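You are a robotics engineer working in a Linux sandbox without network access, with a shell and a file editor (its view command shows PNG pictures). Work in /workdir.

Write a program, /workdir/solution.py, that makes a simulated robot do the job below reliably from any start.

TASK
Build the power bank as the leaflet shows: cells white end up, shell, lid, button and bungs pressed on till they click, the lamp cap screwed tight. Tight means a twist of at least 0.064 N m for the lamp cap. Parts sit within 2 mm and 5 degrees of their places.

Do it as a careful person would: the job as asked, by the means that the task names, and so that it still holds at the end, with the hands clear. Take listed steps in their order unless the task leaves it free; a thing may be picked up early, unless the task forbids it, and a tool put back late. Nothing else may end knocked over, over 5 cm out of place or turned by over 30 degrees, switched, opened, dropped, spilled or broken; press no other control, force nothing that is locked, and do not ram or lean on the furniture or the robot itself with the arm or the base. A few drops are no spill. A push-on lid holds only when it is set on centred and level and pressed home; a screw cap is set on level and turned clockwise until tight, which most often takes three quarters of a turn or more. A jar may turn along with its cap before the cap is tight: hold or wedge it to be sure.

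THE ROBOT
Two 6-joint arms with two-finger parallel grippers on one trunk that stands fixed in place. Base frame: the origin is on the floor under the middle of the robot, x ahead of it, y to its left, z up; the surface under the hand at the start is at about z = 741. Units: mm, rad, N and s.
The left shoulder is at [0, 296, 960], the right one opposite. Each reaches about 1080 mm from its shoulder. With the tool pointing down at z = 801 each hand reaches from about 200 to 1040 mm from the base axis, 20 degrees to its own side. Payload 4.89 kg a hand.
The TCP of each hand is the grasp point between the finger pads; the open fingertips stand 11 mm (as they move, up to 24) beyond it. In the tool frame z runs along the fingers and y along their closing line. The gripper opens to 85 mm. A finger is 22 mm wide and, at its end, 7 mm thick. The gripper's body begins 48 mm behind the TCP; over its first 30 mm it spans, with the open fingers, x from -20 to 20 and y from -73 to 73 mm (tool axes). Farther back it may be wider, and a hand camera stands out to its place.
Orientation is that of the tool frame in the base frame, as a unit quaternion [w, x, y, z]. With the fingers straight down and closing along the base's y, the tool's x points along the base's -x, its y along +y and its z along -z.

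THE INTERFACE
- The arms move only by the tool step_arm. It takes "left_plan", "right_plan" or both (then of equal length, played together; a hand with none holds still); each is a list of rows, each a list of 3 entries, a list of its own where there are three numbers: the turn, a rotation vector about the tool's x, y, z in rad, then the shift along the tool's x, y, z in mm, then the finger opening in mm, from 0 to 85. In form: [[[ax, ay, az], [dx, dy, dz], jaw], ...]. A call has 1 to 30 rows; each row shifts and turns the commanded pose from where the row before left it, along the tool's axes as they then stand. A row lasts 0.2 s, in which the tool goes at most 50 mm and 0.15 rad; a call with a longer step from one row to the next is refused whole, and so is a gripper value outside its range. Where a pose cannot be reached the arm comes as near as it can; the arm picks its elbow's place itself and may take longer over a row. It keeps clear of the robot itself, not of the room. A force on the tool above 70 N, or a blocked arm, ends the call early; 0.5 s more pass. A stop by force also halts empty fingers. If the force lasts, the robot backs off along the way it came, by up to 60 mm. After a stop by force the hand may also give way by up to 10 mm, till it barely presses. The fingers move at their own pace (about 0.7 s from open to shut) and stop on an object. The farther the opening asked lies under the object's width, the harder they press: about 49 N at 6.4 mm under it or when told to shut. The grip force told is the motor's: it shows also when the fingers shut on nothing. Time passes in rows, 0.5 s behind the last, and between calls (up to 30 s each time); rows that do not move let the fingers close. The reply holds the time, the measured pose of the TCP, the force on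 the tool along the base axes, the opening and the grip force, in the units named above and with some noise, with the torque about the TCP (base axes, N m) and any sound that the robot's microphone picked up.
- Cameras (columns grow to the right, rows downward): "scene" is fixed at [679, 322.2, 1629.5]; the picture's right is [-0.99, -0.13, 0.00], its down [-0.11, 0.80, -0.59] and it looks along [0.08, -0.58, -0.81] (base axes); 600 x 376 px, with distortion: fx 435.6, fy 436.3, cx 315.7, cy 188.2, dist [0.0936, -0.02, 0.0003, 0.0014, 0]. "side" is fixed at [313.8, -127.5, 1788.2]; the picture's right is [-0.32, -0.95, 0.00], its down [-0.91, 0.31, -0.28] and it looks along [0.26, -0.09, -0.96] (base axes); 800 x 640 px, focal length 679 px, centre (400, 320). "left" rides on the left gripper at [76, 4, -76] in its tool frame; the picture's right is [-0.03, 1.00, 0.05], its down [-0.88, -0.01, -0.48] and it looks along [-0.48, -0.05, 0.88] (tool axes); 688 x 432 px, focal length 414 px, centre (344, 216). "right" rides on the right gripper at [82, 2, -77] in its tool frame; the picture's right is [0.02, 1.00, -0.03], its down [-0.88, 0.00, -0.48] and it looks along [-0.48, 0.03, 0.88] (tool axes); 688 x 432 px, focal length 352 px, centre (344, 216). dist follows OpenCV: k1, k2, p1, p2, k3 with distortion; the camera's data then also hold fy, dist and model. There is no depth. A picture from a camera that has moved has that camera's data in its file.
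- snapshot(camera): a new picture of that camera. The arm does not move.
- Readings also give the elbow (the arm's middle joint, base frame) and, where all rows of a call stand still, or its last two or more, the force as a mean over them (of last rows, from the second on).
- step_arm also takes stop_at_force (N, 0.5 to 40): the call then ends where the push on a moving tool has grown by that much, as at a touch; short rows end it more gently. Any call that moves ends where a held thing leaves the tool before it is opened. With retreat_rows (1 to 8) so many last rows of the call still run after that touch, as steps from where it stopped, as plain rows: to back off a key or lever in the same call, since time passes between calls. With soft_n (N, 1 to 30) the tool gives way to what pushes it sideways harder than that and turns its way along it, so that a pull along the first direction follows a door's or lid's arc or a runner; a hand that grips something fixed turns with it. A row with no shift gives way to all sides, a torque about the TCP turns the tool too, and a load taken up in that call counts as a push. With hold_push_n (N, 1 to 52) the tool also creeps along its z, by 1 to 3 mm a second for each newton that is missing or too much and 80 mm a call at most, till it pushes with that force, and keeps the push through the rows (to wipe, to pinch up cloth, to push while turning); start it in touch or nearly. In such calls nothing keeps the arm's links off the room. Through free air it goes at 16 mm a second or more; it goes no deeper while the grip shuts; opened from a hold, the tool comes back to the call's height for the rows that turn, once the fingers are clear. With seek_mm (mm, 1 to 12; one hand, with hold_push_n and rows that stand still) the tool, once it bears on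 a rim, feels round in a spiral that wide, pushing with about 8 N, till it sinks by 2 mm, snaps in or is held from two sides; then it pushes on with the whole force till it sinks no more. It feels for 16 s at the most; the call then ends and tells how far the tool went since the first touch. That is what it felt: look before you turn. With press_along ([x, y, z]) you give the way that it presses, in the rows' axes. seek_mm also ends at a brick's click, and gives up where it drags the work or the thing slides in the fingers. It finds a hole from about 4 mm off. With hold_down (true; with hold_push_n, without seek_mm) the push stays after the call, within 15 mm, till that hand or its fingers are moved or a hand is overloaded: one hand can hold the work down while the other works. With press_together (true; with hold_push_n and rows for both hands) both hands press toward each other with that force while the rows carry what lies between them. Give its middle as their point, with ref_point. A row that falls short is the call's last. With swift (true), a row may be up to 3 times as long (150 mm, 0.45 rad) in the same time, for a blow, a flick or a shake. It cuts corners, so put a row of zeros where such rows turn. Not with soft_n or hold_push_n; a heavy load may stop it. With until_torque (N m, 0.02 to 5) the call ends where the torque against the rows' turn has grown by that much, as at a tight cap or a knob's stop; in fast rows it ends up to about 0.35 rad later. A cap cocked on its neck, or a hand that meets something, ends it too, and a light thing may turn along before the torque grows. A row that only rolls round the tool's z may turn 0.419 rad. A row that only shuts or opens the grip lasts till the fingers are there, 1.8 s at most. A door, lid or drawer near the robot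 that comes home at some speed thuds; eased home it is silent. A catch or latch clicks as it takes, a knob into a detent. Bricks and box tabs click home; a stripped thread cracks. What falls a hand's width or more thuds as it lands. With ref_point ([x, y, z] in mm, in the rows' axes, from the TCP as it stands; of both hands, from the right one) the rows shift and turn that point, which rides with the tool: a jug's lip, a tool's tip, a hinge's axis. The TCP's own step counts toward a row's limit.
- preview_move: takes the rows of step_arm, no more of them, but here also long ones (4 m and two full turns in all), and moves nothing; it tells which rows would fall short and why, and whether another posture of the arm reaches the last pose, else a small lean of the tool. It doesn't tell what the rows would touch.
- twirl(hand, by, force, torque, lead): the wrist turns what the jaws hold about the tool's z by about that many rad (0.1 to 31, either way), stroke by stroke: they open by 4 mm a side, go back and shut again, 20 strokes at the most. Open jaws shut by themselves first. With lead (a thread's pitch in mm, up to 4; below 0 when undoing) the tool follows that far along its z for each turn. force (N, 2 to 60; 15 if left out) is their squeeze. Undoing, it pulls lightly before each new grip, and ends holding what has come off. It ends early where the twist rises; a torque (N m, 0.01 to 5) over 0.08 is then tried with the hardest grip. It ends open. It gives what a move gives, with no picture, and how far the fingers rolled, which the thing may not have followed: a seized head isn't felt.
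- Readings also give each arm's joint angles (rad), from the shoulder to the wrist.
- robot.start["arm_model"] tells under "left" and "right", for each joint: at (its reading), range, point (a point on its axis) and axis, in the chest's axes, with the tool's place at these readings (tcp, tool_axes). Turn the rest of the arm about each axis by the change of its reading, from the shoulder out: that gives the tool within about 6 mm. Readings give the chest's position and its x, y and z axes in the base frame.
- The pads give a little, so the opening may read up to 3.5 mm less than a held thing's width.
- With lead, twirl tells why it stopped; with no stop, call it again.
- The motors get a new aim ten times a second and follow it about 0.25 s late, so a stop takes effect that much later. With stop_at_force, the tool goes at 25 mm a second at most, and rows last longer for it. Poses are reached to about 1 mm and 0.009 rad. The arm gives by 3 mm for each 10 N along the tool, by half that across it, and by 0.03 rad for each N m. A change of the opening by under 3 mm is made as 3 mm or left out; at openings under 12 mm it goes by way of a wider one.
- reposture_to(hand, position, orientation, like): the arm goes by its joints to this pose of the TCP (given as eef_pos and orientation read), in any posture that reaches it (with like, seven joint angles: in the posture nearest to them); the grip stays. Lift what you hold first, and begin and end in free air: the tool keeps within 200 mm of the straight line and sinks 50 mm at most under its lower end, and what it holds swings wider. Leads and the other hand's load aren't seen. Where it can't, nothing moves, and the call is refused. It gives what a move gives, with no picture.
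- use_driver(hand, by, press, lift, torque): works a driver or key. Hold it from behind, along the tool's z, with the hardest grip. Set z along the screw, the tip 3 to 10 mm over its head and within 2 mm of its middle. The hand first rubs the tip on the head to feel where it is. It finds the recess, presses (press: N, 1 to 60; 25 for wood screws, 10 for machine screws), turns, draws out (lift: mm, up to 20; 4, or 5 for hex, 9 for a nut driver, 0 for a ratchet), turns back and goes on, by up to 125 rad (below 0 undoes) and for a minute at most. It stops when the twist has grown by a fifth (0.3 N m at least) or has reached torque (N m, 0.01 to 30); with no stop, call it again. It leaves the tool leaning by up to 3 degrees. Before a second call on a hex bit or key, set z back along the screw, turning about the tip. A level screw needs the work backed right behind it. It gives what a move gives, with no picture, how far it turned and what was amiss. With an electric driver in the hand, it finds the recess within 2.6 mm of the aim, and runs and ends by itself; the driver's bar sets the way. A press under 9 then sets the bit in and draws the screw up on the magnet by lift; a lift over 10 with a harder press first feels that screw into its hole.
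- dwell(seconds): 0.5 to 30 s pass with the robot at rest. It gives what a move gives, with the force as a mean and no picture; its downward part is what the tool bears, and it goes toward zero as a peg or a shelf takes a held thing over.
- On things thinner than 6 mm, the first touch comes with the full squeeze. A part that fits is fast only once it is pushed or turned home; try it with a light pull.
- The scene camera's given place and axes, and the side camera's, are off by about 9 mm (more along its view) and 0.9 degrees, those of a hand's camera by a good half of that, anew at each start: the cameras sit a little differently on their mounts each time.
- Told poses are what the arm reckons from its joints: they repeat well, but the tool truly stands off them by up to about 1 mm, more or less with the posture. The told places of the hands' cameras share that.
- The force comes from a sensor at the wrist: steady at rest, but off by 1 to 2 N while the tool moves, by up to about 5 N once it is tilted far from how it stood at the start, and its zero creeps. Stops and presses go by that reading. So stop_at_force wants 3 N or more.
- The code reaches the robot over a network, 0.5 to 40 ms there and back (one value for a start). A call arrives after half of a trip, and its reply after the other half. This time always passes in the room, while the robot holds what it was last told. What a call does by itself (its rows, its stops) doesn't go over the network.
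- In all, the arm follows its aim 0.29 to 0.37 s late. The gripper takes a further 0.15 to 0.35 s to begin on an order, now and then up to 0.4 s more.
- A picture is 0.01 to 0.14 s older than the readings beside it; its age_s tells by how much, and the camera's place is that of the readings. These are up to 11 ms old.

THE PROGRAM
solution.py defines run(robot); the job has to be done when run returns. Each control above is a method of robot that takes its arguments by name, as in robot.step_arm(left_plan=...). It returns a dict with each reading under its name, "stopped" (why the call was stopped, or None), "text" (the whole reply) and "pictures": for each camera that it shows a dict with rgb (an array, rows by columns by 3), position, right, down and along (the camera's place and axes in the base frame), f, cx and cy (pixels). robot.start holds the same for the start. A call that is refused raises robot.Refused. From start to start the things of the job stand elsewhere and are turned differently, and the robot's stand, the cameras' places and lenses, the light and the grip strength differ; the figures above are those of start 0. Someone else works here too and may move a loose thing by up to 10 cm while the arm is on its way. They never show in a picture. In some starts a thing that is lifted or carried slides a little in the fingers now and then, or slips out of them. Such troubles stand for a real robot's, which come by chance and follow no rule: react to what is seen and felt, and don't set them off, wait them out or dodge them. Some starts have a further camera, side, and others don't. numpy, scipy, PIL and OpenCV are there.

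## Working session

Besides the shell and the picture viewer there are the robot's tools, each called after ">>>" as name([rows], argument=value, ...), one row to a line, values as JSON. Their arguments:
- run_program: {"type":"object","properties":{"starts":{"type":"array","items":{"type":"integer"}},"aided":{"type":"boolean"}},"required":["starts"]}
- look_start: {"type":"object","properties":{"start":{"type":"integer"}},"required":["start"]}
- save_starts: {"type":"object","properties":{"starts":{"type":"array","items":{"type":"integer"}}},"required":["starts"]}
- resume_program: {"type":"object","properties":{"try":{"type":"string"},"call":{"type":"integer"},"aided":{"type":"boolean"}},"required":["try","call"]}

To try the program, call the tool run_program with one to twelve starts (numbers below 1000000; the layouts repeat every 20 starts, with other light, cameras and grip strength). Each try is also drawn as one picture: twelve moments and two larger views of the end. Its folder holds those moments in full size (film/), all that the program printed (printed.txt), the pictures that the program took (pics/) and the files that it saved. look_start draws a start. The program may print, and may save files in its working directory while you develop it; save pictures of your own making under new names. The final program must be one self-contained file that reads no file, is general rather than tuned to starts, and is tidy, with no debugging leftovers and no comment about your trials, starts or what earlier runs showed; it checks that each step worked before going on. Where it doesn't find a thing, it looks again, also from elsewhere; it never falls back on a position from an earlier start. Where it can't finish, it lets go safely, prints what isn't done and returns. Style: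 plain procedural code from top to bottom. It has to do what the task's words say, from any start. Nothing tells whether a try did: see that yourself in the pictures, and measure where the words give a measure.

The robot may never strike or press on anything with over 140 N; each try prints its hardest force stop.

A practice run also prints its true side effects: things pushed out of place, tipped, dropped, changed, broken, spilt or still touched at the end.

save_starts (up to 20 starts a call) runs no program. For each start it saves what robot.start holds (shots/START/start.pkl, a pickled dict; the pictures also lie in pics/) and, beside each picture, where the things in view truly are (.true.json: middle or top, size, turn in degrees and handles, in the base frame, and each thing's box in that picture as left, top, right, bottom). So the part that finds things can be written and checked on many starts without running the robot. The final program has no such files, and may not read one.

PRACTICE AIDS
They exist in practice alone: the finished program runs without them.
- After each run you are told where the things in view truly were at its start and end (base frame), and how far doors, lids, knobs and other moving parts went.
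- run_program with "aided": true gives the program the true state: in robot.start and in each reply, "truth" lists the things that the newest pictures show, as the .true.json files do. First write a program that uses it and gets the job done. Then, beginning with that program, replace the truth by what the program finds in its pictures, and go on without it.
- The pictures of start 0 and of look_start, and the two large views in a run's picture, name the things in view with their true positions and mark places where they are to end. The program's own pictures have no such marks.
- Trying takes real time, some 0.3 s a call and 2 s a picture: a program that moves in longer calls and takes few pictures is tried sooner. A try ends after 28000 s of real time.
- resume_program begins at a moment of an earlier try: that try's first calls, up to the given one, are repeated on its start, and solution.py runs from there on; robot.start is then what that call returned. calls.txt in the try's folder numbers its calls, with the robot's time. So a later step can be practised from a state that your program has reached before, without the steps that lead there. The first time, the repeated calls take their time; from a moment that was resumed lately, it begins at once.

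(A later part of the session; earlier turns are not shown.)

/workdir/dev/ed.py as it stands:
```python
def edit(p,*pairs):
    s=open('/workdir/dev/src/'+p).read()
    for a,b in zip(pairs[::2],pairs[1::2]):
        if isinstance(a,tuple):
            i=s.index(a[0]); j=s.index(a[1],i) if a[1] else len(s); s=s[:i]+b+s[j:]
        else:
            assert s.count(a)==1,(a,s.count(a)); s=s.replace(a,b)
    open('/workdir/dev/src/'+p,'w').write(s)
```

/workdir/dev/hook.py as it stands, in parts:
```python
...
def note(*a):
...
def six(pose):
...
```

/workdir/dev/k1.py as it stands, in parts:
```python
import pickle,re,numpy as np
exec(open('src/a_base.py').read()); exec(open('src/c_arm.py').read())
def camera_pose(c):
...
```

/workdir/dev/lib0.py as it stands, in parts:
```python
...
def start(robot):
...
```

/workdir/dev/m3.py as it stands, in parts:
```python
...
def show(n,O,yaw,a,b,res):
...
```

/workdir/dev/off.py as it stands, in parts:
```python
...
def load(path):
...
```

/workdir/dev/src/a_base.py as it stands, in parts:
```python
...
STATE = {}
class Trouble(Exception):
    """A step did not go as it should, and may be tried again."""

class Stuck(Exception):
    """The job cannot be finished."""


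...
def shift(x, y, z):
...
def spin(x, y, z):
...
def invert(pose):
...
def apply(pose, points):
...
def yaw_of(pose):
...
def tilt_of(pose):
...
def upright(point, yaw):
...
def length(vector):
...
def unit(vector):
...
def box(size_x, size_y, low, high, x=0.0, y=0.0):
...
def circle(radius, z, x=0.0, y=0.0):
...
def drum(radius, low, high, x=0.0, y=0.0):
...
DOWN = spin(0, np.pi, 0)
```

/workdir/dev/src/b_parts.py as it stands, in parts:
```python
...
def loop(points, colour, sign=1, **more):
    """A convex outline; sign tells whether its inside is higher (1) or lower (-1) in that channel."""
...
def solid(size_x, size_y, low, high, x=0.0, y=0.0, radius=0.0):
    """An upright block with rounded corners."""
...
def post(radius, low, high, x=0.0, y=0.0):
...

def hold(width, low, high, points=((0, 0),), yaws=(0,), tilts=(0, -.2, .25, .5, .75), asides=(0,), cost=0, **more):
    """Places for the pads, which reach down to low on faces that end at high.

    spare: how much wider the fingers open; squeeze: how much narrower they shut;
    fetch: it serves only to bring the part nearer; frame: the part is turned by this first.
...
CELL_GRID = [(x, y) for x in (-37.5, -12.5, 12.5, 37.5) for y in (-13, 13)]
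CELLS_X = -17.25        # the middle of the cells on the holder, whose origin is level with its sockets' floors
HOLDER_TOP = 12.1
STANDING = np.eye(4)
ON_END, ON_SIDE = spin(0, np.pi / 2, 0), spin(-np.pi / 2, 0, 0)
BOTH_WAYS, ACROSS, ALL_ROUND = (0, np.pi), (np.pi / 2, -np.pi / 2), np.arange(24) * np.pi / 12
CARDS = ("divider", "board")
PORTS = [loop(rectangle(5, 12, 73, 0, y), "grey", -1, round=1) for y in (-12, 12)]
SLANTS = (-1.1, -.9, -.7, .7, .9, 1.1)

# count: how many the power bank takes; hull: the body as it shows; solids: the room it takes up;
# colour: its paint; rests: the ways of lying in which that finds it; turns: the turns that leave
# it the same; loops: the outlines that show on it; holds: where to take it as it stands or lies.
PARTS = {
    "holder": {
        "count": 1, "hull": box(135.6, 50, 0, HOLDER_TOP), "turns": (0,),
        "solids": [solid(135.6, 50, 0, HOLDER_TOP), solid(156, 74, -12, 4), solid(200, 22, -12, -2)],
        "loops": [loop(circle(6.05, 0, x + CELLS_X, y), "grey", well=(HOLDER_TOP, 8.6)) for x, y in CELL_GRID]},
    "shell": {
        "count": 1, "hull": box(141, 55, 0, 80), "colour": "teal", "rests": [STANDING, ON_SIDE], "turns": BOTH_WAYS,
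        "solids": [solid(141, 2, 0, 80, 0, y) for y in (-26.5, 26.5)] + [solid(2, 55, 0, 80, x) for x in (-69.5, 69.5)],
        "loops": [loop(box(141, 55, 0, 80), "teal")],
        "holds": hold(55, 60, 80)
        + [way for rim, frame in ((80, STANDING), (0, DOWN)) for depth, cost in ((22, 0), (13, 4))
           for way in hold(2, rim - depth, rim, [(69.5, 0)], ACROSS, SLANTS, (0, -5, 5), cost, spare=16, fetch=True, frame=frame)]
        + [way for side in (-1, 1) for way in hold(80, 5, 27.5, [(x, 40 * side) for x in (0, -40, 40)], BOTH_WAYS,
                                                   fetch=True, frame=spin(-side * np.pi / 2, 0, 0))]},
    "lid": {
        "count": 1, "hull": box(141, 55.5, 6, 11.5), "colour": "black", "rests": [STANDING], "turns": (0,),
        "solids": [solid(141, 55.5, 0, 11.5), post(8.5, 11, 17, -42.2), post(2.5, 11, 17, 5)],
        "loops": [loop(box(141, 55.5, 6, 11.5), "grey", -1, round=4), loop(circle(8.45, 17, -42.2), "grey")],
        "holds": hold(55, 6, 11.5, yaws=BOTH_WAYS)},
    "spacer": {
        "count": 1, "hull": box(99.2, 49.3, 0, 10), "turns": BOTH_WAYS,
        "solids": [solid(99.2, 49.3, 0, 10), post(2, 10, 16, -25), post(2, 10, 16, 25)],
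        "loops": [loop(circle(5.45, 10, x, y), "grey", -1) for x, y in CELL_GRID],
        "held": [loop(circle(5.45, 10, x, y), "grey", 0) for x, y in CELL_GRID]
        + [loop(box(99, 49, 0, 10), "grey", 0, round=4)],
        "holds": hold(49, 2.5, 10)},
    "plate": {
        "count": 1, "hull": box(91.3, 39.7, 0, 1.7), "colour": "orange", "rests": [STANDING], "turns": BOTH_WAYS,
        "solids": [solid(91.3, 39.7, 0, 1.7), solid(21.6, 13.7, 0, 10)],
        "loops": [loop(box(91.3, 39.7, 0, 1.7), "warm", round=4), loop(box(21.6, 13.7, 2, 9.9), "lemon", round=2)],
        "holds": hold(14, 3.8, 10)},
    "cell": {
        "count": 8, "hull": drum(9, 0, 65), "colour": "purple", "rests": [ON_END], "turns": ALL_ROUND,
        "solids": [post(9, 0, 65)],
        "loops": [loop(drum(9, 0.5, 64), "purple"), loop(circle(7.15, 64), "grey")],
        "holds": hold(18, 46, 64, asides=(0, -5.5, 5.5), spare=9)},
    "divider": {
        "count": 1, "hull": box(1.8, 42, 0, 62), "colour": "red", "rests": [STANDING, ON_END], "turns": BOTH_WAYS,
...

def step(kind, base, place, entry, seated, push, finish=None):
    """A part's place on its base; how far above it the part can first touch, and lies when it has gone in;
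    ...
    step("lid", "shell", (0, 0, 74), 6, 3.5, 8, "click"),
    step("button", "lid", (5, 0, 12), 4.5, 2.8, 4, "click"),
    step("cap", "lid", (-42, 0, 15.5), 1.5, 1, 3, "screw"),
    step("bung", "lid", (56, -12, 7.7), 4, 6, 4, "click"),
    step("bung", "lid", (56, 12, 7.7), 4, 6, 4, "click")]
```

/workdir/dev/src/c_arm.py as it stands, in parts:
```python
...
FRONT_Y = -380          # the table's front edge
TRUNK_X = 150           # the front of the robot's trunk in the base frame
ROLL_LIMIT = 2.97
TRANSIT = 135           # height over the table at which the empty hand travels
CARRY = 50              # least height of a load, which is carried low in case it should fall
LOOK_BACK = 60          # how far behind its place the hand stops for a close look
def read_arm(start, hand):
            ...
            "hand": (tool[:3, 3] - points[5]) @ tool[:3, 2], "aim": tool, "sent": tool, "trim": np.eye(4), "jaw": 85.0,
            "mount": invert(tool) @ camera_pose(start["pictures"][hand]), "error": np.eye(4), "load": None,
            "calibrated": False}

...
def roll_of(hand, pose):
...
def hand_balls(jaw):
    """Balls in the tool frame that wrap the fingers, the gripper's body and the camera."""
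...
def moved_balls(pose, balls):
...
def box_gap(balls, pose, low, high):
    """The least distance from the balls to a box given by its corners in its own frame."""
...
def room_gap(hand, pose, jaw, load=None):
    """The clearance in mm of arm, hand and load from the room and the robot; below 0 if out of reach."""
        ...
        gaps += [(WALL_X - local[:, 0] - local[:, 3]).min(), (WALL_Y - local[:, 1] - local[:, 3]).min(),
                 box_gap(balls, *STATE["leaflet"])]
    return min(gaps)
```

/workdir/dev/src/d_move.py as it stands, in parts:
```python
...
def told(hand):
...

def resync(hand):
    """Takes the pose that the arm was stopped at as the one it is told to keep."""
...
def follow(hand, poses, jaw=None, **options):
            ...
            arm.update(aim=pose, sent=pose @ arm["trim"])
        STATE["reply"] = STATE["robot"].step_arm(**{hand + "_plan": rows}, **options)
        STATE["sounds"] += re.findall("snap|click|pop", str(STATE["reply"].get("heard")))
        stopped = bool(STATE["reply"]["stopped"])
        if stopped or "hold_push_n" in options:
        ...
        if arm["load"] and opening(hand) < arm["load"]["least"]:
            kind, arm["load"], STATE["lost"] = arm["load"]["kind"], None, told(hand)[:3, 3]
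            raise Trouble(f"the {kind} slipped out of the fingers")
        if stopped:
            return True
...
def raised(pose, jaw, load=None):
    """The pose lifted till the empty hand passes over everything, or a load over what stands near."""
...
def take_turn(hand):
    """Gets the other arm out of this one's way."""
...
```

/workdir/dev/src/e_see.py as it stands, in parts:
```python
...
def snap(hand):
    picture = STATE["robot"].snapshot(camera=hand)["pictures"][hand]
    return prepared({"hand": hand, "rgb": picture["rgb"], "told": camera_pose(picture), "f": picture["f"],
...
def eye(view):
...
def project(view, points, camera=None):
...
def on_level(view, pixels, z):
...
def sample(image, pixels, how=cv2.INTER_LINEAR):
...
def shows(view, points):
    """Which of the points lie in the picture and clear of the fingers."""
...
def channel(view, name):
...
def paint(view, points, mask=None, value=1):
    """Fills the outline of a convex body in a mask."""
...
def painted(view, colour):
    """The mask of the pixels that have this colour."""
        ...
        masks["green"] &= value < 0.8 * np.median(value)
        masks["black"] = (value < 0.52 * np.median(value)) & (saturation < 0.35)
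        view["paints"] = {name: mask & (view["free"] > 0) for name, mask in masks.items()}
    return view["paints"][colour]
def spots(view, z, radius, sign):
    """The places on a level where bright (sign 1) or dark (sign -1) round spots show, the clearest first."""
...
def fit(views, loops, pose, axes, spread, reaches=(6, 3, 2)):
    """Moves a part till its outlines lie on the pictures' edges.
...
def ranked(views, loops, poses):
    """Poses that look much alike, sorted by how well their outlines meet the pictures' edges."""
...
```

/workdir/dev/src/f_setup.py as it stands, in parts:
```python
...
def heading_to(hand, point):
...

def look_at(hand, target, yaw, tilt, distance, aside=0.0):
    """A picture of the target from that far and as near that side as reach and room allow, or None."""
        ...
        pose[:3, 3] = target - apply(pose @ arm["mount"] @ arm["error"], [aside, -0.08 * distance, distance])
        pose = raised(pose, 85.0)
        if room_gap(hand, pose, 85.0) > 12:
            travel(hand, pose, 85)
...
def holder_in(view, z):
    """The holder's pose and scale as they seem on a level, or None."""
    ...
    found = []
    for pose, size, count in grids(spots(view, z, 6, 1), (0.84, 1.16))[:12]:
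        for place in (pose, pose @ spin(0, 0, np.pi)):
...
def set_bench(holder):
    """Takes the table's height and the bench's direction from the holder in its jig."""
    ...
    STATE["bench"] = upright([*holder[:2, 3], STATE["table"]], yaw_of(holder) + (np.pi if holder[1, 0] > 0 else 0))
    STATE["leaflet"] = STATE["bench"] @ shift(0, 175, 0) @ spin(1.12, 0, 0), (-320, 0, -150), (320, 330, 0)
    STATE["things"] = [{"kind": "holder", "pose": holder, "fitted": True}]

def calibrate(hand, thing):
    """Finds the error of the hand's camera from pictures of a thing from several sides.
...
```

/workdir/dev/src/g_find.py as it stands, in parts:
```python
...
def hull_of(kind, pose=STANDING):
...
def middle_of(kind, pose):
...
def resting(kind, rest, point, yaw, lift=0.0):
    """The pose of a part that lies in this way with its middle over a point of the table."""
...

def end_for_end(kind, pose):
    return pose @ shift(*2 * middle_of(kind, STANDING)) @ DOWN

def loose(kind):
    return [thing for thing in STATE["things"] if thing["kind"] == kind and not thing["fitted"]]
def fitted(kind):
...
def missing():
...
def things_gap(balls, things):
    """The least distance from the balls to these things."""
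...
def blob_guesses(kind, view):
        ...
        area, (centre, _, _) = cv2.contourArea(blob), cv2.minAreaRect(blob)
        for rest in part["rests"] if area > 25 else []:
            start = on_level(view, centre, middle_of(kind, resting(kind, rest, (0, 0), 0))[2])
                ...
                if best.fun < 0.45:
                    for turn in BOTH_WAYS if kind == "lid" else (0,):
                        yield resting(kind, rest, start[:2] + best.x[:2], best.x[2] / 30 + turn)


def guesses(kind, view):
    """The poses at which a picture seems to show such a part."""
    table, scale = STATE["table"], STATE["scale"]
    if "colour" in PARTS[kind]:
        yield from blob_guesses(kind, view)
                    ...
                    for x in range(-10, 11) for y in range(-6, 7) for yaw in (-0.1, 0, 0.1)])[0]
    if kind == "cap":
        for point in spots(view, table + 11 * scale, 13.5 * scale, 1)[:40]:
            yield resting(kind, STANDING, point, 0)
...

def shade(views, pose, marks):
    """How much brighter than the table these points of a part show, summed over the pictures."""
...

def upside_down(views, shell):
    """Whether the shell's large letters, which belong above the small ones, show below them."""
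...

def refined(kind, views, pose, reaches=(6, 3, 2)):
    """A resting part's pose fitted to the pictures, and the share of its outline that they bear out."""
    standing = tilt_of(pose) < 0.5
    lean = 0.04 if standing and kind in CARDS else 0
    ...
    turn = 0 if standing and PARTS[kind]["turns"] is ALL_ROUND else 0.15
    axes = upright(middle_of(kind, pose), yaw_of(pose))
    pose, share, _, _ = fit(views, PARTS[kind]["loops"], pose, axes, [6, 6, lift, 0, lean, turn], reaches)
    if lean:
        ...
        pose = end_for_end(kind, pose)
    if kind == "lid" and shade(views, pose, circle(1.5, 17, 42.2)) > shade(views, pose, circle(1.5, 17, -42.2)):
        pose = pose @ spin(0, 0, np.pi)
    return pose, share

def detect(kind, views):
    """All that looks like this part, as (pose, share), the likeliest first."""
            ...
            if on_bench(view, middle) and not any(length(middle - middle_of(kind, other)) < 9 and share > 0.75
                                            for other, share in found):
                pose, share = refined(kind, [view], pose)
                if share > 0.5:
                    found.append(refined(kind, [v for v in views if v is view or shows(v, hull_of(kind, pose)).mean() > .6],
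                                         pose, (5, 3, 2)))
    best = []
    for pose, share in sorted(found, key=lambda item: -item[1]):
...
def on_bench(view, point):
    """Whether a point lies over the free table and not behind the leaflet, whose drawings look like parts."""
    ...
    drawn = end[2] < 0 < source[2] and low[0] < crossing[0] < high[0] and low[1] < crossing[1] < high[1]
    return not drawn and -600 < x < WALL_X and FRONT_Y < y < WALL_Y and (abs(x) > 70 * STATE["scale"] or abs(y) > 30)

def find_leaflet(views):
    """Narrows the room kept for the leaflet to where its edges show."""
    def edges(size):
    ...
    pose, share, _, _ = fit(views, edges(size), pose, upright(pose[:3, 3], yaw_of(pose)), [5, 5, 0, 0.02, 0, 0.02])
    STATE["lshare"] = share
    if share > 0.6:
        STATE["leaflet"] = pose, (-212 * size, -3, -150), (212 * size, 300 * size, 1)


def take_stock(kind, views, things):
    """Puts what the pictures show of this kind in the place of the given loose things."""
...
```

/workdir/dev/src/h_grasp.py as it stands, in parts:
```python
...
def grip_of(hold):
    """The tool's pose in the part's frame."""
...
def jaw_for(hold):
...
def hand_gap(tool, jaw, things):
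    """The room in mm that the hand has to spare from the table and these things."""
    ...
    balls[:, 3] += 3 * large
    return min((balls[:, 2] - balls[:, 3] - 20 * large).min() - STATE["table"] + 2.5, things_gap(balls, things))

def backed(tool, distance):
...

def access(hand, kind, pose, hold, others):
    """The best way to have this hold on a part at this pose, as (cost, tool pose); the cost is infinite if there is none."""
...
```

```bash
cd /workdir/dev; cp -r src src_028
cat > e1.py <<'E'
from ed import edit
edit('b_parts.py',
("def hold(", "    \"\"\"Places for the pads"), '''STEEP, FLAT = (0, -.2, .25), (.5, .75, -.45, 1.0)      # tilts of the tool; those above 0 lift the camera


def hold(width, low, high, points=((0, 0),), yaws=(0,), tilts=STEEP + FLAT[:2], asides=(0,), cost=0, **more):
''',
("# count: how many", "def step("), '''# count: how many the power bank takes; hull: the body as it shows; solids: the room it takes up;
# turns: the turns that leave it the same; colour: its paint; coat: the painted bodies, if not the hull;
# sought: the ways of lying in which the paint finds it at a glance; rests: how it may be laid on the table;
# loops: the outlines that show on it as it stands; held: those that show elsewhere, if they differ;
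# ends: a bright and a dark place that tell its ends apart, and the way they face; holds: where to take it.
PARTS = {
    "holder": {
        "count": 1, "hull": box(135.6, 50, 0, HOLDER_TOP), "turns": (0,),
        "solids": [solid(135.6, 50, 0, HOLDER_TOP), solid(156, 74, -12, 4), solid(200, 22, -12, -2)],
        "loops": [loop(circle(6.05, 0, x + CELLS_X, y), "grey", well=(HOLDER_TOP, 8.6)) for x, y in CELL_GRID]},
    "shell": {
        "count": 1, "hull": box(141, 55, 0, 80), "turns": BOTH_WAYS,
        "colour": "teal", "sought": [STANDING, ON_SIDE], "rests": [STANDING, ON_SIDE],
        "solids": [solid(141, 2, 0, 80, 0, y) for y in (-26.5, 26.5)] + [solid(2, 55, 0, 80, x) for x in (-69.5, 69.5)],
        "loops": [loop(box(141, 55, 0, 80), "teal")],
        "holds": hold(55, 60, 80)
        + [way for rim, frame in ((80, STANDING), (0, DOWN)) for depth, cost in ((22, 0), (13, 4))
           for way in hold(2, rim - depth, rim, [(69.5, 0)], ACROSS, SLANTS, (0, -5, 5), cost,
                           spare=16, fetch=True, frame=frame)]
        + [way for side in (-1, 1) for way in hold(80, 5, 27.5, [(x, 40 * side) for x in (0, -40, 40)], BOTH_WAYS,
                                                   fetch=True, frame=spin(-side * np.pi / 2, 0, 0))]
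        + hold(55, 60, 80, [(-45, 0), (45, 0)], cost=3, fetch=True)},
    "lid": {
        "count": 1, "hull": box(141, 55.5, 6, 11.5), "turns": (0,), "rests": [STANDING],
        "solids": [solid(141, 55.5, 0, 11.5), post(8.5, 11, 17, NECK_X), post(2.5, 11, 17, 4.5)],
        "loops": [loop(box(141, 55.5, 6, 11.5), "grey", -1, round=4), loop(circle(8.45, 17, NECK_X), "grey")],
        "holds": hold(55, 6, 11.5, yaws=BOTH_WAYS) + hold(55, 4, 11.5, [(-40, 0), (40, 0)], BOTH_WAYS, cost=3, fetch=True)},
    "spacer": {
        "count": 1, "hull": box(99.2, 49.3, 0, 10), "turns": BOTH_WAYS, "rests": [STANDING],
        "solids": [solid(99.2, 49.3, 0, 10), post(2, 10, 16, -25), post(2, 10, 16, 25)],
        "loops": [loop(circle(5.45, 10, x, y), "grey", -1) for x, y in CELL_GRID],
        "held": [loop(circle(5.45, 10, x, y), "grey", 0) for x, y in CELL_GRID]
        + [loop(box(99, 49, 0, 10), "grey", 0, round=4)],
        "holds": hold(49, 2.5, 10) + hold(49, 2.5, 10, [(-30, 0), (30, 0)], cost=3, fetch=True)},
    "plate": {
        "count": 1, "hull": box(91.3, 39.7, 0, 1.7), "turns": BOTH_WAYS,
        "colour": "orange", "sought": [STANDING], "rests": [STANDING],
        "solids": [solid(91.3, 39.7, 0, 1.7), solid(21.6, 13.7, 0, 10)],
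        "loops": [loop(box(91.3, 39.7, 0, 1.7), "warm", round=4), loop(box(21.6, 13.7, 2, 9.9), "lemon", round=2)],
        "holds": hold(14, 3.8, 10) + hold(21.8, 3.8, 10, yaws=ACROSS[:1], cost=2)},
    "cell": {
        "count": 8, "hull": drum(9, 0, 65), "turns": ALL_ROUND, "colour": "purple", "rests": [STANDING, ON_END],
        "solids": [post(9, 0, 65)],
        "loops": [loop(drum(9, 0.5, 64), "purple"), loop(circle(7.15, 64), "grey")],
        "ends": (circle(5.4, 64), circle(1.2, 64.5), 1),
        "holds": hold(18, 46, 64, asides=(0, -5.5, 5.5), spare=9)
        + hold(18, 26, 40, tilts=(0,), cost=5, spare=9, fetch=True)
        + hold(65, -5, 5, [(0, 32.5)], BOTH_WAYS, asides=(0, -6, 6), cost=5, fetch=True, frame=ON_SIDE)},
    "divider": {
        "count": 1, "hull": box(1.8, 42, 0, 62), "turns": BOTH_WAYS,
        "colour": "red", "sought": [STANDING], "rests": [ON_END],
        "solids": [solid(1.8, 42, 0, 62)],
        "loops": [loop(box(1.8, 42, 0, 62), "red")],
        "holds": hold(42, 42, 62, asides=(0, -4, 4), squeeze=2.5)
        + hold(42, 10, 30, tilts=(0,), cost=5, squeeze=2.5, fetch=True)},
    "board": {
        "count": 1, "hull": box(7, 42, 0, 73), "turns": BOTH_WAYS,
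        "colour": "green", "coat": [box(1.6, 41.6, 0, 66)], "rests": [ON_END],
        "solids": [solid(7, 42, 0, 73)],
        "loops": PORTS, "held": PORTS + [loop(box(1.6, 41.6, 0, 66), "green", round=2)],
        "ends": (box(0, 24, 63, 65), box(0, 24, 1, 3), 0),
        "holds": hold(41.6, 46, 66) + hold(41.6, 10, 30, tilts=(0,), cost=5, fetch=True)},
    "cap": {
        "count": 1, "hull": drum(14, 0, 11), "turns": ALL_ROUND, "rests": [STANDING],
        "solids": [post(14, 0, 15)],
        "loops": [loop(circle(13.9, 11), "grey")],
        "held": [loop(drum(13.9, 0, 11), "grey", 0), loop(circle(13.9, 11), "grey", 0)],
        "holds": hold(27.7, 3.5, 11, tilts=(0,)) + hold(27.7, 2.5, 11, tilts=STEEP + FLAT, fetch=True)},
    "button": {
        "count": 1, "hull": drum(7.15, 0, 9.6), "turns": ALL_ROUND,
        "colour": "orange", "sought": [STANDING], "rests": [STANDING, ON_END],
        "solids": [post(7.15, 0, 9.6)],
        "loops": [loop(drum(7.15, 0, 9.6), "warm")],
        "ends": (circle(5.4, 0), circle(1, 0), -1),
        "holds": hold(14.8, 3, 9.6, tilts=STEEP) + hold(14.8, 2, 7.6, tilts=STEEP + FLAT, asides=(0, -5, 5), fetch=True)},
    "bung": {
        "count": 2, "hull": box(12, 18, 4, 12), "turns": BOTH_WAYS,
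        "colour": "yellow", "coat": [box(11.6, 17.4, 4, 12), box(6, 13, 0, 4)],
        "sought": [STANDING], "rests": [STANDING, ON_END, ON_SIDE],
        "solids": [solid(12, 18, 0, 12)],
        "loops": [loop(box(11.6, 17.4, 4.3, 11.8), "warm", round=2)],
        "holds": hold(11.4, 6.5, 12, yaws=ACROSS[:1], tilts=STEEP, asides=(0, -3, 3))
        + [way for width, yaw, cost in ((11.4, np.pi / 2, 0), (17.4, 0, 0), (19.8, .58, 5), (19.8, -.58, 5))
           for way in hold(width, 4, 12, yaws=(yaw,), tilts=STEEP + FLAT, cost=cost, fetch=True)]},
}


''',
"HOLDER_TOP = 12.1\n", "HOLDER_TOP = 12.1\nNECK_X = -42.2          # the lamp's neck on the lid\n",
'(5, 0, 12), 4.5', '(4.5, 0, 12), 4.5', '(-42, 0, 15.5)', '(NECK_X, 0, 15.5)',
'(56, -12, 7.7)', '(55.6, -12, 7.7)', '(56, 12, 7.7)', '(55.6, 12, 7.7)')

edit('c_arm.py', "CARRY = 50 ", "CARRY = 42 ",
"""                 box_gap(balls, *STATE["leaflet"])]""",
"""                 box_gap(balls, *STATE["leaflet"]), box_gap(local, EASEL, (-1000, 0, -150), (-490, 330, 0))]""",
"TRUNK_X =", "EASEL = shift(0, 175, 0) @ spin(1.12, 0, 0)     # a plane just before the leaflets of this job and the next\nTRUNK_X =")

edit('e_see.py', """        masks["black"] = (value < 0.52 * np.median(value)) & (saturation < 0.35)\n""", "")

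edit('f_setup.py',
"def look_at(hand, target, yaw, tilt, distance, aside=0.0):", "def look_at(hand, target, yaw, tilt, distance, aside=0.0, low=False):",
"        pose = raised(pose, 85.0)\n", "        pose = raised(pose, 85.0, np.array([[0, 0, 30, 20.0]]) if low else None)\n",
"(0.84, 1.16)", "(0.78, 1.25)",
"""STATE["bench"] @ shift(0, 175, 0) @ spin(1.12, 0, 0), (-320, 0, -150), (320, 330, 0)""", """STATE["bench"] @ EASEL, (-320, 0, -150), (320, 330, 0)""",
("def calibrate(", None), '''def calibrate(hand):
    """Finds the error of the hand's camera from pictures of the holder from several sides.

    Returns the holder's pose as this arm reckons it and the kit's scale.
    """
    take_turn(hand)
    arm, pose = STATE[hand], STATE["things"][0]["pose"]
    marks = np.array([[x + CELLS_X, y, 0] for x, y in CELL_GRID])
    middle = apply(pose, marks.mean(0))
    sights = []
    for yaw, tilt, distance, aside in ((1.45, 0.5, 225, 0), (1.2, 0.0, 225, 0), (0, 0.1, 330, -110), (0, 0.1, 230, 70),
                                       (-1.2, 0.0, 225, 0), (-1.45, 0.5, 225, 0)):
        view = look_at(hand, middle, heading_to(hand, middle) + yaw, tilt, distance, aside)
        found = view and holder_in(view, pose[2, 3])
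        if found:
            sights.append((view, apply(found[0], marks * found[1])))
    sights = [(view, points) for view, points in sights
              if length(points - np.median([other for _, other in sights], axis=0)).max() < 19]
    if len(sights) < 4:
        raise Trouble(f"the {hand} camera saw the holder too seldom")
    spread = np.array([20, 20, 20, 0.1, 0.1, 5, 5, 5, 0.01, 0.01, 0.01])

    def unpack(x):
        x = x * spread
        return (upright(middle + x[:3], x[3]) @ shift(*-middle) @ pose, STATE["scale"] + x[4],
                arm["error"] @ shift(*x[5:8]) @ spin(*x[8:]))

    def misses(x):
        place, size, error = unpack(x)
        return np.concatenate([(project(view, apply(place, marks * size), view["told"] @ error)
                                - project(view, points)).ravel() for view, points in sights] + [2 * x])

    scale = STATE["scale"]
    pose, STATE["scale"], arm["error"] = unpack(least_squares(misses, np.zeros(11), loss="soft_l1").x)
    pose, share, size, off = fit([view for view, _ in sights], PARTS["holder"]["loops"], pose, upright(middle, 0),
                                 [5, 5, 5, 0, 0, 0.05, 0.05, 5, 5, 5, 0.02, 0.02, 0.02], (5, 3, 2, 1.5))
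    arm["error"], STATE["scale"] = arm["error"] @ off if share > 0.6 else np.eye(4), scale
    if share <= 0.6:
        raise Trouble(f"the {hand} camera's pictures of the holder do not agree")
    return pose, size


def find_holder():
    """Finds the holder, and with it the kit's scale, the bench and the right camera's error."""
    for x, y, yaw in ((740, -170, 0), (660, -280, 0), (760, -20, 0.3), (560, -150, 0), (850, -250, 0), (600, -400, 0)):
        view = look_at("right", np.array([x, y, STATE["table"]]), yaw, 0.2, 470)
        found = view and holder_in(view, STATE["table"] + 12)
        if found:
            set_bench(found[0])
            try:
                pose, STATE["scale"] = calibrate("right")
                STATE["right"]["reckoning"] = np.eye(4)
                return set_bench(pose)
            except Trouble as trouble:
                print(trouble)
    raise Stuck("the cell holder was not found")


def enlist_left():
    """Finds how the left arm's reckoning differs from the right one's. Without that it stays idle."""
    try:
        pose, size = calibrate("left")
        STATE["left"]["reckoning"] = shift(*(pose - STATE["things"][0]["pose"])[:3, 3])
        note("left", six(invert(STATE["things"][0]["pose"]) @ pose), 100 * (size / STATE["scale"] - 1))
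    except Trouble as trouble:
        print(trouble)


''')
edit('c_arm.py', '''"load": None,
            "calibrated": False}''', '''"load": None}''')
E
python3 e1.py; grep -h " left [0-9.]* \[" ../runs/02[68]*/notes.txt
```

```text
304 left 1.0 [0.34 0.46 1.55]
399 left 0.69 [-1.6  -1.26  1.35]
438 left 0.67 [-1.53 -1.08  1.45]
277 left 1.0 [ 0.58  0.11 -0.14]
302 left 1.0 [ 0.67  0.47 -0.15]
```

```bash
cd /workdir/dev; cat > e1.py <<'E'
from ed import edit
edit('d_move.py',
'''        STATE["reply"] = STATE["robot"].step_arm(**{hand + "_plan": rows}, **options)
        STATE["sounds"] += re.findall("snap|click|pop", str(STATE["reply"].get("heard")))
''','''        STATE["reply"] = listen(STATE["robot"].step_arm(**{hand + "_plan": rows}, **options))
''',
'''            kind, arm["load"], STATE["lost"] = arm["load"]["kind"], None, told(hand)[:3, 3]
            raise Trouble(f"the {kind} slipped out of the fingers")
''','''            load, arm["load"] = arm["load"], None
            raise Astray(load["kind"], told(hand)[:3, 3], "slipped out of the fingers")
''',
"def resync(", '''def listen(reply):
    STATE["sounds"] += re.findall("snap|click|pop", str(reply.get("heard")))
    return reply


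def resync(''')
edit('a_base.py', "class Stuck(", '''class Astray(Trouble):
    """A part has to be looked for anew, from the point where it was last."""

    def __init__(self, kind, point, why):
        super().__init__(f"the {kind} {why}")
        self.kind, self.point = kind, point


class Stuck(''')
edit('e_see.py', 'picture = STATE["robot"].snapshot(camera=hand)["pictures"][hand]', 'picture = listen(STATE["robot"].snapshot(camera=hand))["pictures"][hand]')
edit('g_find.py',
'for rest in part["rests"] if area', 'for rest in part["sought"] if area',
'''                    for turn in BOTH_WAYS if kind == "lid" else (0,):
                        yield resting(kind, rest, start[:2] + best.x[:2], best.x[2] / 30 + turn)
''','''                    yield resting(kind, rest, start[:2] + best.x[:2], best.x[2] / 30)
''',
'if "colour" in PARTS[kind]:', 'if "sought" in PARTS[kind]:',
'''    if kind == "cap":
''','''    if kind == "lid":
        for point in spots(view, table + 17 * scale, 8.4 * scale, 1)[:30]:
            poses = [upright([*point[:2], table], yaw) @ shift(-NECK_X * scale, 0, 0) for yaw in np.arange(0, 6.28, 0.03)]
            if shade(view, poses[0], circle(19, 11.5, NECK_X)) < 0.6:
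                yield min(poses, key=lambda pose: shade(view, pose, box(80, 48, 11.5, 11.5, 24)))
    if kind == "cap":
''',
("def shade(", "def upside_down"), '',
"def guesses(", '''def shade(view, pose, marks):
    """How bright these points of a part show against the table; hidden ones count as in between."""
    points, grey = apply(pose, marks * STATE["scale"]), channel(view, "grey")
    return np.where(shows(view, points), sample(grey, project(view, points)) / np.median(grey[::8, ::8]), 0.7).mean()


def guesses(''',
("def end_for_end", "def loose"), '''def coat_of(kind):
    return [body * STATE["scale"] for body in PARTS[kind].get("coat", [PARTS[kind]["hull"]])]


def held_loops(kind):
    return PARTS[kind].get("held", PARTS[kind]["loops"])


def end_for_end(kind, pose):
    return pose @ shift(*2 * coat_of(kind)[0].mean(0)) @ DOWN


def padded(thing, margin):
    corners = hull_of(thing["kind"])
    return apply(thing["pose"], corners + margin * np.sign(np.round(corners - corners.mean(0), 3)))


''',
'''    if kind == "lid" and shade(views, pose, circle(1.5, 17, 42.2)) > shade(views, pose, circle(1.5, 17, -42.2)):
        pose = pose @ spin(0, 0, np.pi)
''','',
'''def refined(kind, views, pose, reaches=(6, 3, 2)):
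    """A resting part's pose fitted to the pictures, and the share of its outline that they bear out."""
''','''def refined(kind, views, pose, reaches=(6, 3, 2), askew=False):
    """A part's pose fitted to the pictures, and the share of its outline that they bear out."""
    axes = upright(middle_of(kind, pose), yaw_of(pose))
    if askew:
        return fit(views, held_loops(kind), pose, axes, [4, 4, 1.5, 0.04, 0.04, 0.1], reaches)[:2]
''',
'''    axes = upright(middle_of(kind, pose), yaw_of(pose))
    pose, share, _, _ = fit(views, PARTS[kind]["loops"]''','''    pose, share, _, _ = fit(views, PARTS[kind]["loops"]''',
''' and (abs(x) > 70 * STATE["scale"] or abs(y) > 30)''','',
'''                                            for other, share in found):''','''                                                  for other, share in found):''',
'''    STATE["lshare"] = share
    if share > 0.6:
        STATE["leaflet"] = pose, (-212 * size, -3, -150), (212 * size, 300 * size, 1)
''','''    if share > 0.5:
        STATE["leaflet"] = pose, (-212 * size, -3, -150), (212 * size, 300 * size, 1)
    return share > 0.5
''',
'''where its edges show."""''','''where its edges show. Tells whether they did."""''',
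("def take_stock", None), '''def add_loose(kind, pose, share=1.0, **more):
    STATE["things"].append({"kind": kind, "pose": pose, "share": share, "fitted": False, "askew": False, "fetched": False,
                            **more})


def unclaimed(kind, pose):
    """Whether no known thing stands where this part seems to be."""
    middle = np.array([[*middle_of(kind, pose)[:2], STATE["table"] + z, 0] for z in (3, 8, 12, 30)])
    return things_gap(middle, STATE["things"]) > 1.5


def take_stock(views):
    """Lists the missing parts that the pictures show, but for those that may have fallen."""
    for kind in missing():
        for pose, share in [] if kind in STATE["astray"] else detect(kind, views):
            wanted = PARTS[kind]["count"] - len(fitted(kind)) - len(loose(kind))
            if unclaimed(kind, pose) and (wanted > 0 or wanted > -2 and share > 0.7):
                add_loose(kind, pose, share)
                if kind in CARDS:
                    STATE["stands"].append(pose)


def survey():
    """Looks the whole table over, from other places each time. Returns the pictures."""
    take_turn("right")
    bench, (turn, nudge) = STATE["bench"], ((0, 0), (0.5, 40), (-0.5, -40), (1.2, 0))[STATE["surveys"] % 4]
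    STATE["surveys"] += 1
    views = [look_at("right", apply(bench, [x + nudge, y + nudge / 2, 0]), yaw_of(bench) + np.pi / 2 + turn, 0.25, 440)
             for x, y in ((-310, -170), (-310, 150), (-30, 150), (250, 150), (250, -170), (-30, -170))]
    return [view for view in views if view]


def find_parts():
    """Finds the leaflet and lists the loose parts."""
    found = False
    for _ in range(2):
        if missing() or not found:
            views = survey()
            found = found or find_leaflet(views)
            take_stock(views)
            note("missing", missing(), found, STATE["scale"], STATE["table"])


# ---------------------------------------------------------------- finding a part that has fallen or been moved

def stray_paint(kind, view):
    """The picture as 1 where the part's colour shows on no known one of its kind, 0 where it may be hidden, else -1."""
    evidence = -np.float32(view["free"])
    for thing in STATE["things"]:
        paint(view, padded(thing, 0), evidence, -0.2)
    mask = cv2.morphologyEx(np.uint8(painted(view, PARTS[kind]["colour"])), cv2.MORPH_CLOSE, np.ones((3, 3)))
    cv2.drawContours(evidence, cv2.findContours(mask, cv2.RETR_EXTERNAL, cv2.CHAIN_APPROX_SIMPLE)[0], -1, 1, -1)
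    for thing in loose(kind) + fitted(kind):
        paint(view, padded(thing, 2), evidence, 0)
    return {**view, "rgb": evidence}


def stray_points(marked):
    """For each patch of colour, the point on its line of sight that the other pictures bear out best."""
    heights, points = np.arange(2, 125, 2), []
    blurred = [cv2.blur(view["rgb"], (7, 7)) for view in marked]
    for view in marked:
        _, _, stats, centres = cv2.connectedComponentsWithStats(np.uint8(view["rgb"] > 0))
        for centre in centres[1:][stats[1:, cv2.CC_STAT_AREA] > 25]:
            ray = np.array([on_level(view, centre, STATE["table"] + z) for z in heights])
            votes = sum(sample(image, project(other, ray)) for other, image in zip(marked, blurred)) - heights / 120
            point = ray[votes > votes.max() - 0.15].mean(0)
            if votes.max() > 0.3 and on_bench(view, point):
                points.append((votes.max(), point))
    points.sort(key=lambda item: -item[0])
    return [point for i, (_, point) in enumerate(points) if all(length(point - other) > 9 for _, other in points[:i])]


def silhouette_fit(kind, marked, point, rounds):
    """The pose near a point in which the part best covers its colour in the pictures, and how well it does."""
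    coat = coat_of(kind)
    corners, centre = np.vstack(coat), coat[0].mean(0)
    radius, patches = length(corners - centre).max(), []
    for view in marked:
        zoom = 28 / radius * length(eye(view)[:3, 3] - point) / view["f"]
        offset = 40 - zoom * project(view, point)
        patches.append({**view, "f": zoom * view["f"], "centre": zoom * view["centre"] + offset,
                        "rgb": cv2.warpAffine(view["rgb"], np.column_stack([zoom * np.eye(2), offset]), (80, 80))})
    evidence = np.array([patch["rgb"] for patch in patches])
    coloured, bare = np.maximum(evidence, 0).ravel(), np.maximum(-evidence, 0).ravel()

    def placed(turn, x):
        return shift(*point + radius * x[:3]) @ spin(*x[3:]) @ turn @ shift(*-centre)

    def overlap(pose):
        cover = np.zeros_like(evidence)
        for patch, mask in zip(patches, cover):
            for body in coat:
                paint(patch, apply(pose, body), mask)
        above = apply(pose, corners)[:, 2].min() - STATE["table"]
        return cover.ravel() @ coloured / (1 + coloured.sum() + cover.ravel() @ bare) - 0.01 * abs(min(above, 4))

    groups = [[spin(0, 0, yaw) @ rest @ flip for yaw in ALL_ROUND]
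              for rest in (STANDING, ON_END, ON_SIDE) for flip in (STANDING, spin(np.pi, 0, 0) if rest is not ON_END else DOWN)]
    groups += [[spin(*turn) for turn in Rotation.random(100, random_state=seed).as_rotvec()] for seed in range(3)]
    poses = []
    for group in groups:
        x = np.zeros(6)
        turn = max(group, key=lambda turn: overlap(placed(turn, x)))
        for stride in (0.2, -0.08)[:rounds]:
            x = minimize(lambda x: -overlap(placed(turn, x)), x, method="Nelder-Mead",
                         options={"initial_simplex": x + stride * np.eye(7, 6), "maxfev": 160}).x
        poses.append(placed(turn, x))
    pose = max(poses, key=overlap)
    return pose, overlap(pose)


def end_contrast(kind, views, pose):
    """How clearly the pictures show the marks of the part's end where this pose has them."""
    bright, dark, facing = PARTS[kind]["ends"]
    points, contrast = apply(pose, np.array([bright, dark]) * STATE["scale"]), 0.0
    for view in views:
        slant = facing * unit(eye(view)[:3, 3] - points[1].mean(0)) @ pose[:3, 2] if facing else 1
        if slant > 0.3 and shows(view, points).all():
            high, low = sample(channel(view, "grey"), project(view, points)).mean(1)
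            contrast = max(contrast, (high - low) / (high + low))
    return contrast


def right_way_round(kind, views, pose):
    """Of the poses with the same silhouette, the one that the marks show, or else the handiest."""
    both = [pose, end_for_end(kind, pose)]
    if "ends" in PARTS[kind]:
        note("ends", *[end_contrast(kind, views, pose) for pose in both])
        pose = max(both, key=lambda pose: end_contrast(kind, views, pose))
    if kind == "divider":
        pose = max(both, key=lambda pose: pose[:3, 2] @ (unit(STATE["right"]["base"] - pose[:3, 3]) + [0, 0, 3]))
    if kind == "shell":
        pose = both[int(upside_down(views, pose))]
    if kind == "plate":
        pose = min(both, key=tilt_of)
    if PARTS[kind]["turns"] is ALL_ROUND:
        pose = pose @ spin(0, 0, np.arctan2(pose[2, 1], pose[2, 0]))
    return pose


def sightings(kind, views, near=None):
    """Where the pictures show such a part that is not on the list, however it lies, as (pose, merit), best first.

    Near a given point, each is worked out with care.
    """
    found = []
    if "colour" in PARTS[kind]:
        marked = [stray_paint(kind, view) for view in views]
        points = [point for point in stray_points(marked) if near is None or length((point - near)[:2]) < 50]
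        found = [silhouette_fit(kind, marked, point, 0) for point in points[:25]]
        if found and near is not None:
            found = [silhouette_fit(kind, marked, points[np.argmax([merit for _, merit in found])], 2)]
    else:
        for view in views:
            for pose, _ in detect(kind, [view])[:3]:
                sight = unit(eye(view)[:3, 3] - pose[:3, 3])
                pose = ranked(views, PARTS[kind]["loops"], [shift(*way * sight) @ pose for way in range(-8, 40)])[0]
                if unclaimed(kind, pose) and (near is None or length((pose[:3, 3] - near)[:2]) < 50):
                    found.append(fit([v for v in views if shows(v, hull_of(kind, pose)).mean() > 0.5],
                                     PARTS[kind]["loops"], pose, pose, [4, 4, 4, 0.1, 0.1, 0.1])[:2])
    return sorted(found, key=lambda item: -item[1])


def look_round(point, turns, tilt, distance, low=False):
    take_turn("right")
    views = [look_at("right", point, heading_to("right", point) + turn, tilt, distance, low=low) for turn in turns]
    return [view for view in views if view]


def examine(kind, point):
    """The pose of the part at this point from close pictures all round it, or None if it is not there."""
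    views = look_round(point, (2.3, 0.8, -0.8, -2.3), -0.3, 190 + length(np.ptp(hull_of(kind), axis=0)), low=True)
    for pose, merit in sightings(kind, views, point)[:1]:
        note("examined", kind, merit, six(invert(STATE["bench"]) @ pose)[:3], np.degrees(tilt_of(pose)))
        if merit > 0.55:
            return right_way_round(kind, views, refined(kind, views, right_way_round(kind, views, pose), (3, 2), True)[0])
    return None


def search(kind, point):
    """Looks for a part round this point, then all over the table, and puts it on the list."""
    seen = []
    for attempt in range(3):
        views = survey() if attempt else look_round(np.r_[point[:2], STATE["table"] + 20], (1.1, 0, -1.1), 0.2, 360)
        for pose, merit in sightings(kind, views)[:3]:
            middle = middle_of(kind, pose)
            if merit > 0.3 and all(length(middle - other) > 20 for other in seen):
                seen.append(middle)
                pose = examine(kind, middle)
                if pose is not None:
                    return adopt(kind, pose)
    raise Trouble(f"the {kind} is not to be seen")


def adopt(kind, pose, fetched=False):
    """Lists a part as it was found, as standing if it nearly does."""
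    level = upright(middle_of(kind, pose), yaw_of(pose)) @ shift(*-middle_of(kind, STANDING))
    askew = length(hull_of(kind, pose) - hull_of(kind, level)).max() > (4 if kind in CARDS else 2.5)
    if abs(level[2, 3] - STATE["table"]) < 2:
        level[2, 3] = STATE["table"]
    add_loose(kind, pose if askew else level, askew=askew, fetched=fetched)


''')

edit('h_grasp.py',
("def access(", None), '''def holds_of(thing):
    """The holds on a thing. If it lies askew, the same faces may also be taken from whichever side is up."""
    kind, holds = thing["kind"], PARTS[thing["kind"]]["holds"]
    for plain in [way for way in holds if thing["askew"] and way["tilt"] == way["aside"] == 0]:
        centre = invert(plain["frame"]) @ upright([*plain["point"], (plain["low"] + plain["high"]) / 2], plain["yaw"])
        up = (thing["pose"] @ centre)[2]
        frame = invert(centre @ spin(0, np.arctan2(up[0], up[2]), 0))
        (x, y, z), frame[:3, 3] = -frame[:3, 3], 0
        heights = apply(frame, PARTS[kind]["hull"])[:, 2]
        low = max(z - 7, heights.min() + min(1.5, np.ptp(heights) - 2.5))
        holds = holds + hold(plain["width"], low, z + 1, [(x, y)], BOTH_WAYS, STEEP + FLAT + (-.57, -.75), (0, -3, 3),
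                             plain["cost"], frame=frame, spare=9, squeeze=plain["squeeze"], fetch=plain["fetch"])
    return holds


def access(hand, kind, pose, hold, others):
    """The best way to have this hold on a part at this pose, as (cost, tool pose); the cost is infinite if there is none."""
    jaw, grip = jaw_for(hold), grip_of(hold)
    best = np.inf, None
    for turn in PARTS[kind]["turns"]:
        tool = pose @ spin(0, 0, turn) @ grip
        if tool[2, 2] > -0.4 or abs(tool[2, 1]) > 0.7:
            continue
        cost = 0.3 * abs(roll_of(hand, tool)) + 10 * abs(tool[2, 1])
        cost += sum(6 / (1 + (length(apply(snag, PADS) - apply(tool, PADS)).mean() / 12) ** 2) for snag in STATE["snags"])
        room = cost < best[0] and min(room_gap(hand, place, jaw) for place in (tool, raised(backed(tool, LOOK_BACK), jaw)))
        if room > 5:
            gap = min(hand_gap(backed(tool, back), jaw, others) for back in (0, 12, 25, 45))
            own = things_gap(moved_balls(tool, hand_balls(jaw)), [{"kind": kind, "pose": pose}])
            cost += 0.2 * max(0, 20 - room) + 2 * max(0, 3 - gap) + 0.1 * max(0, 10 - gap)
            if min(gap, own) > 0.3 and cost < best[0]:
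                best = cost, tool
    return best


def plan(thing, goals, fetching=False):
    """The best hand and hold to take a thing to one of the goals, or None."""
    kind, others = thing["kind"], [other for other in STATE["things"] if other is not thing]
    best = {"cost": np.inf}
    for hold in sorted(holds_of(thing), key=lambda hold: hold["cost"]):
        for hand, extra in (("right", 0), ("left", 3 if fetching or kind in CARDS else np.inf)):
            cost = hold["cost"] + extra + STATE[hand]["shy"]
            if cost < best["cost"] and "reckoning" in STATE[hand] and (fetching or not hold["fetch"]):
                taking, take = access(hand, kind, thing["pose"], hold, others)
                for goal, far in goals:
                    if cost + taking + far < best["cost"]:
                        putting, put = access(hand, kind, goal, hold, others)
                        if cost + taking + far + putting < best["cost"]:
                            best = {"cost": cost + taking + far + putting, "hand": hand, "hold": hold, "take": take,
                                    "goal": put @ invert(grip_of(hold))}
    return best if "hand" in best else None


''',
"- 20 * large).min()", "- 12 * large).min()")
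edit('c_arm.py', '"load": None}', '"load": None, "shy": 0}',
"TRUNK_X =", "PADS = np.array([[0, -15, 20], [0, 15, 20], [0, 0, -20]])       # points by which two poses of the hand are compared\nTRUNK_X =")
E
python3 e1.py
```

```text
(no output)
```

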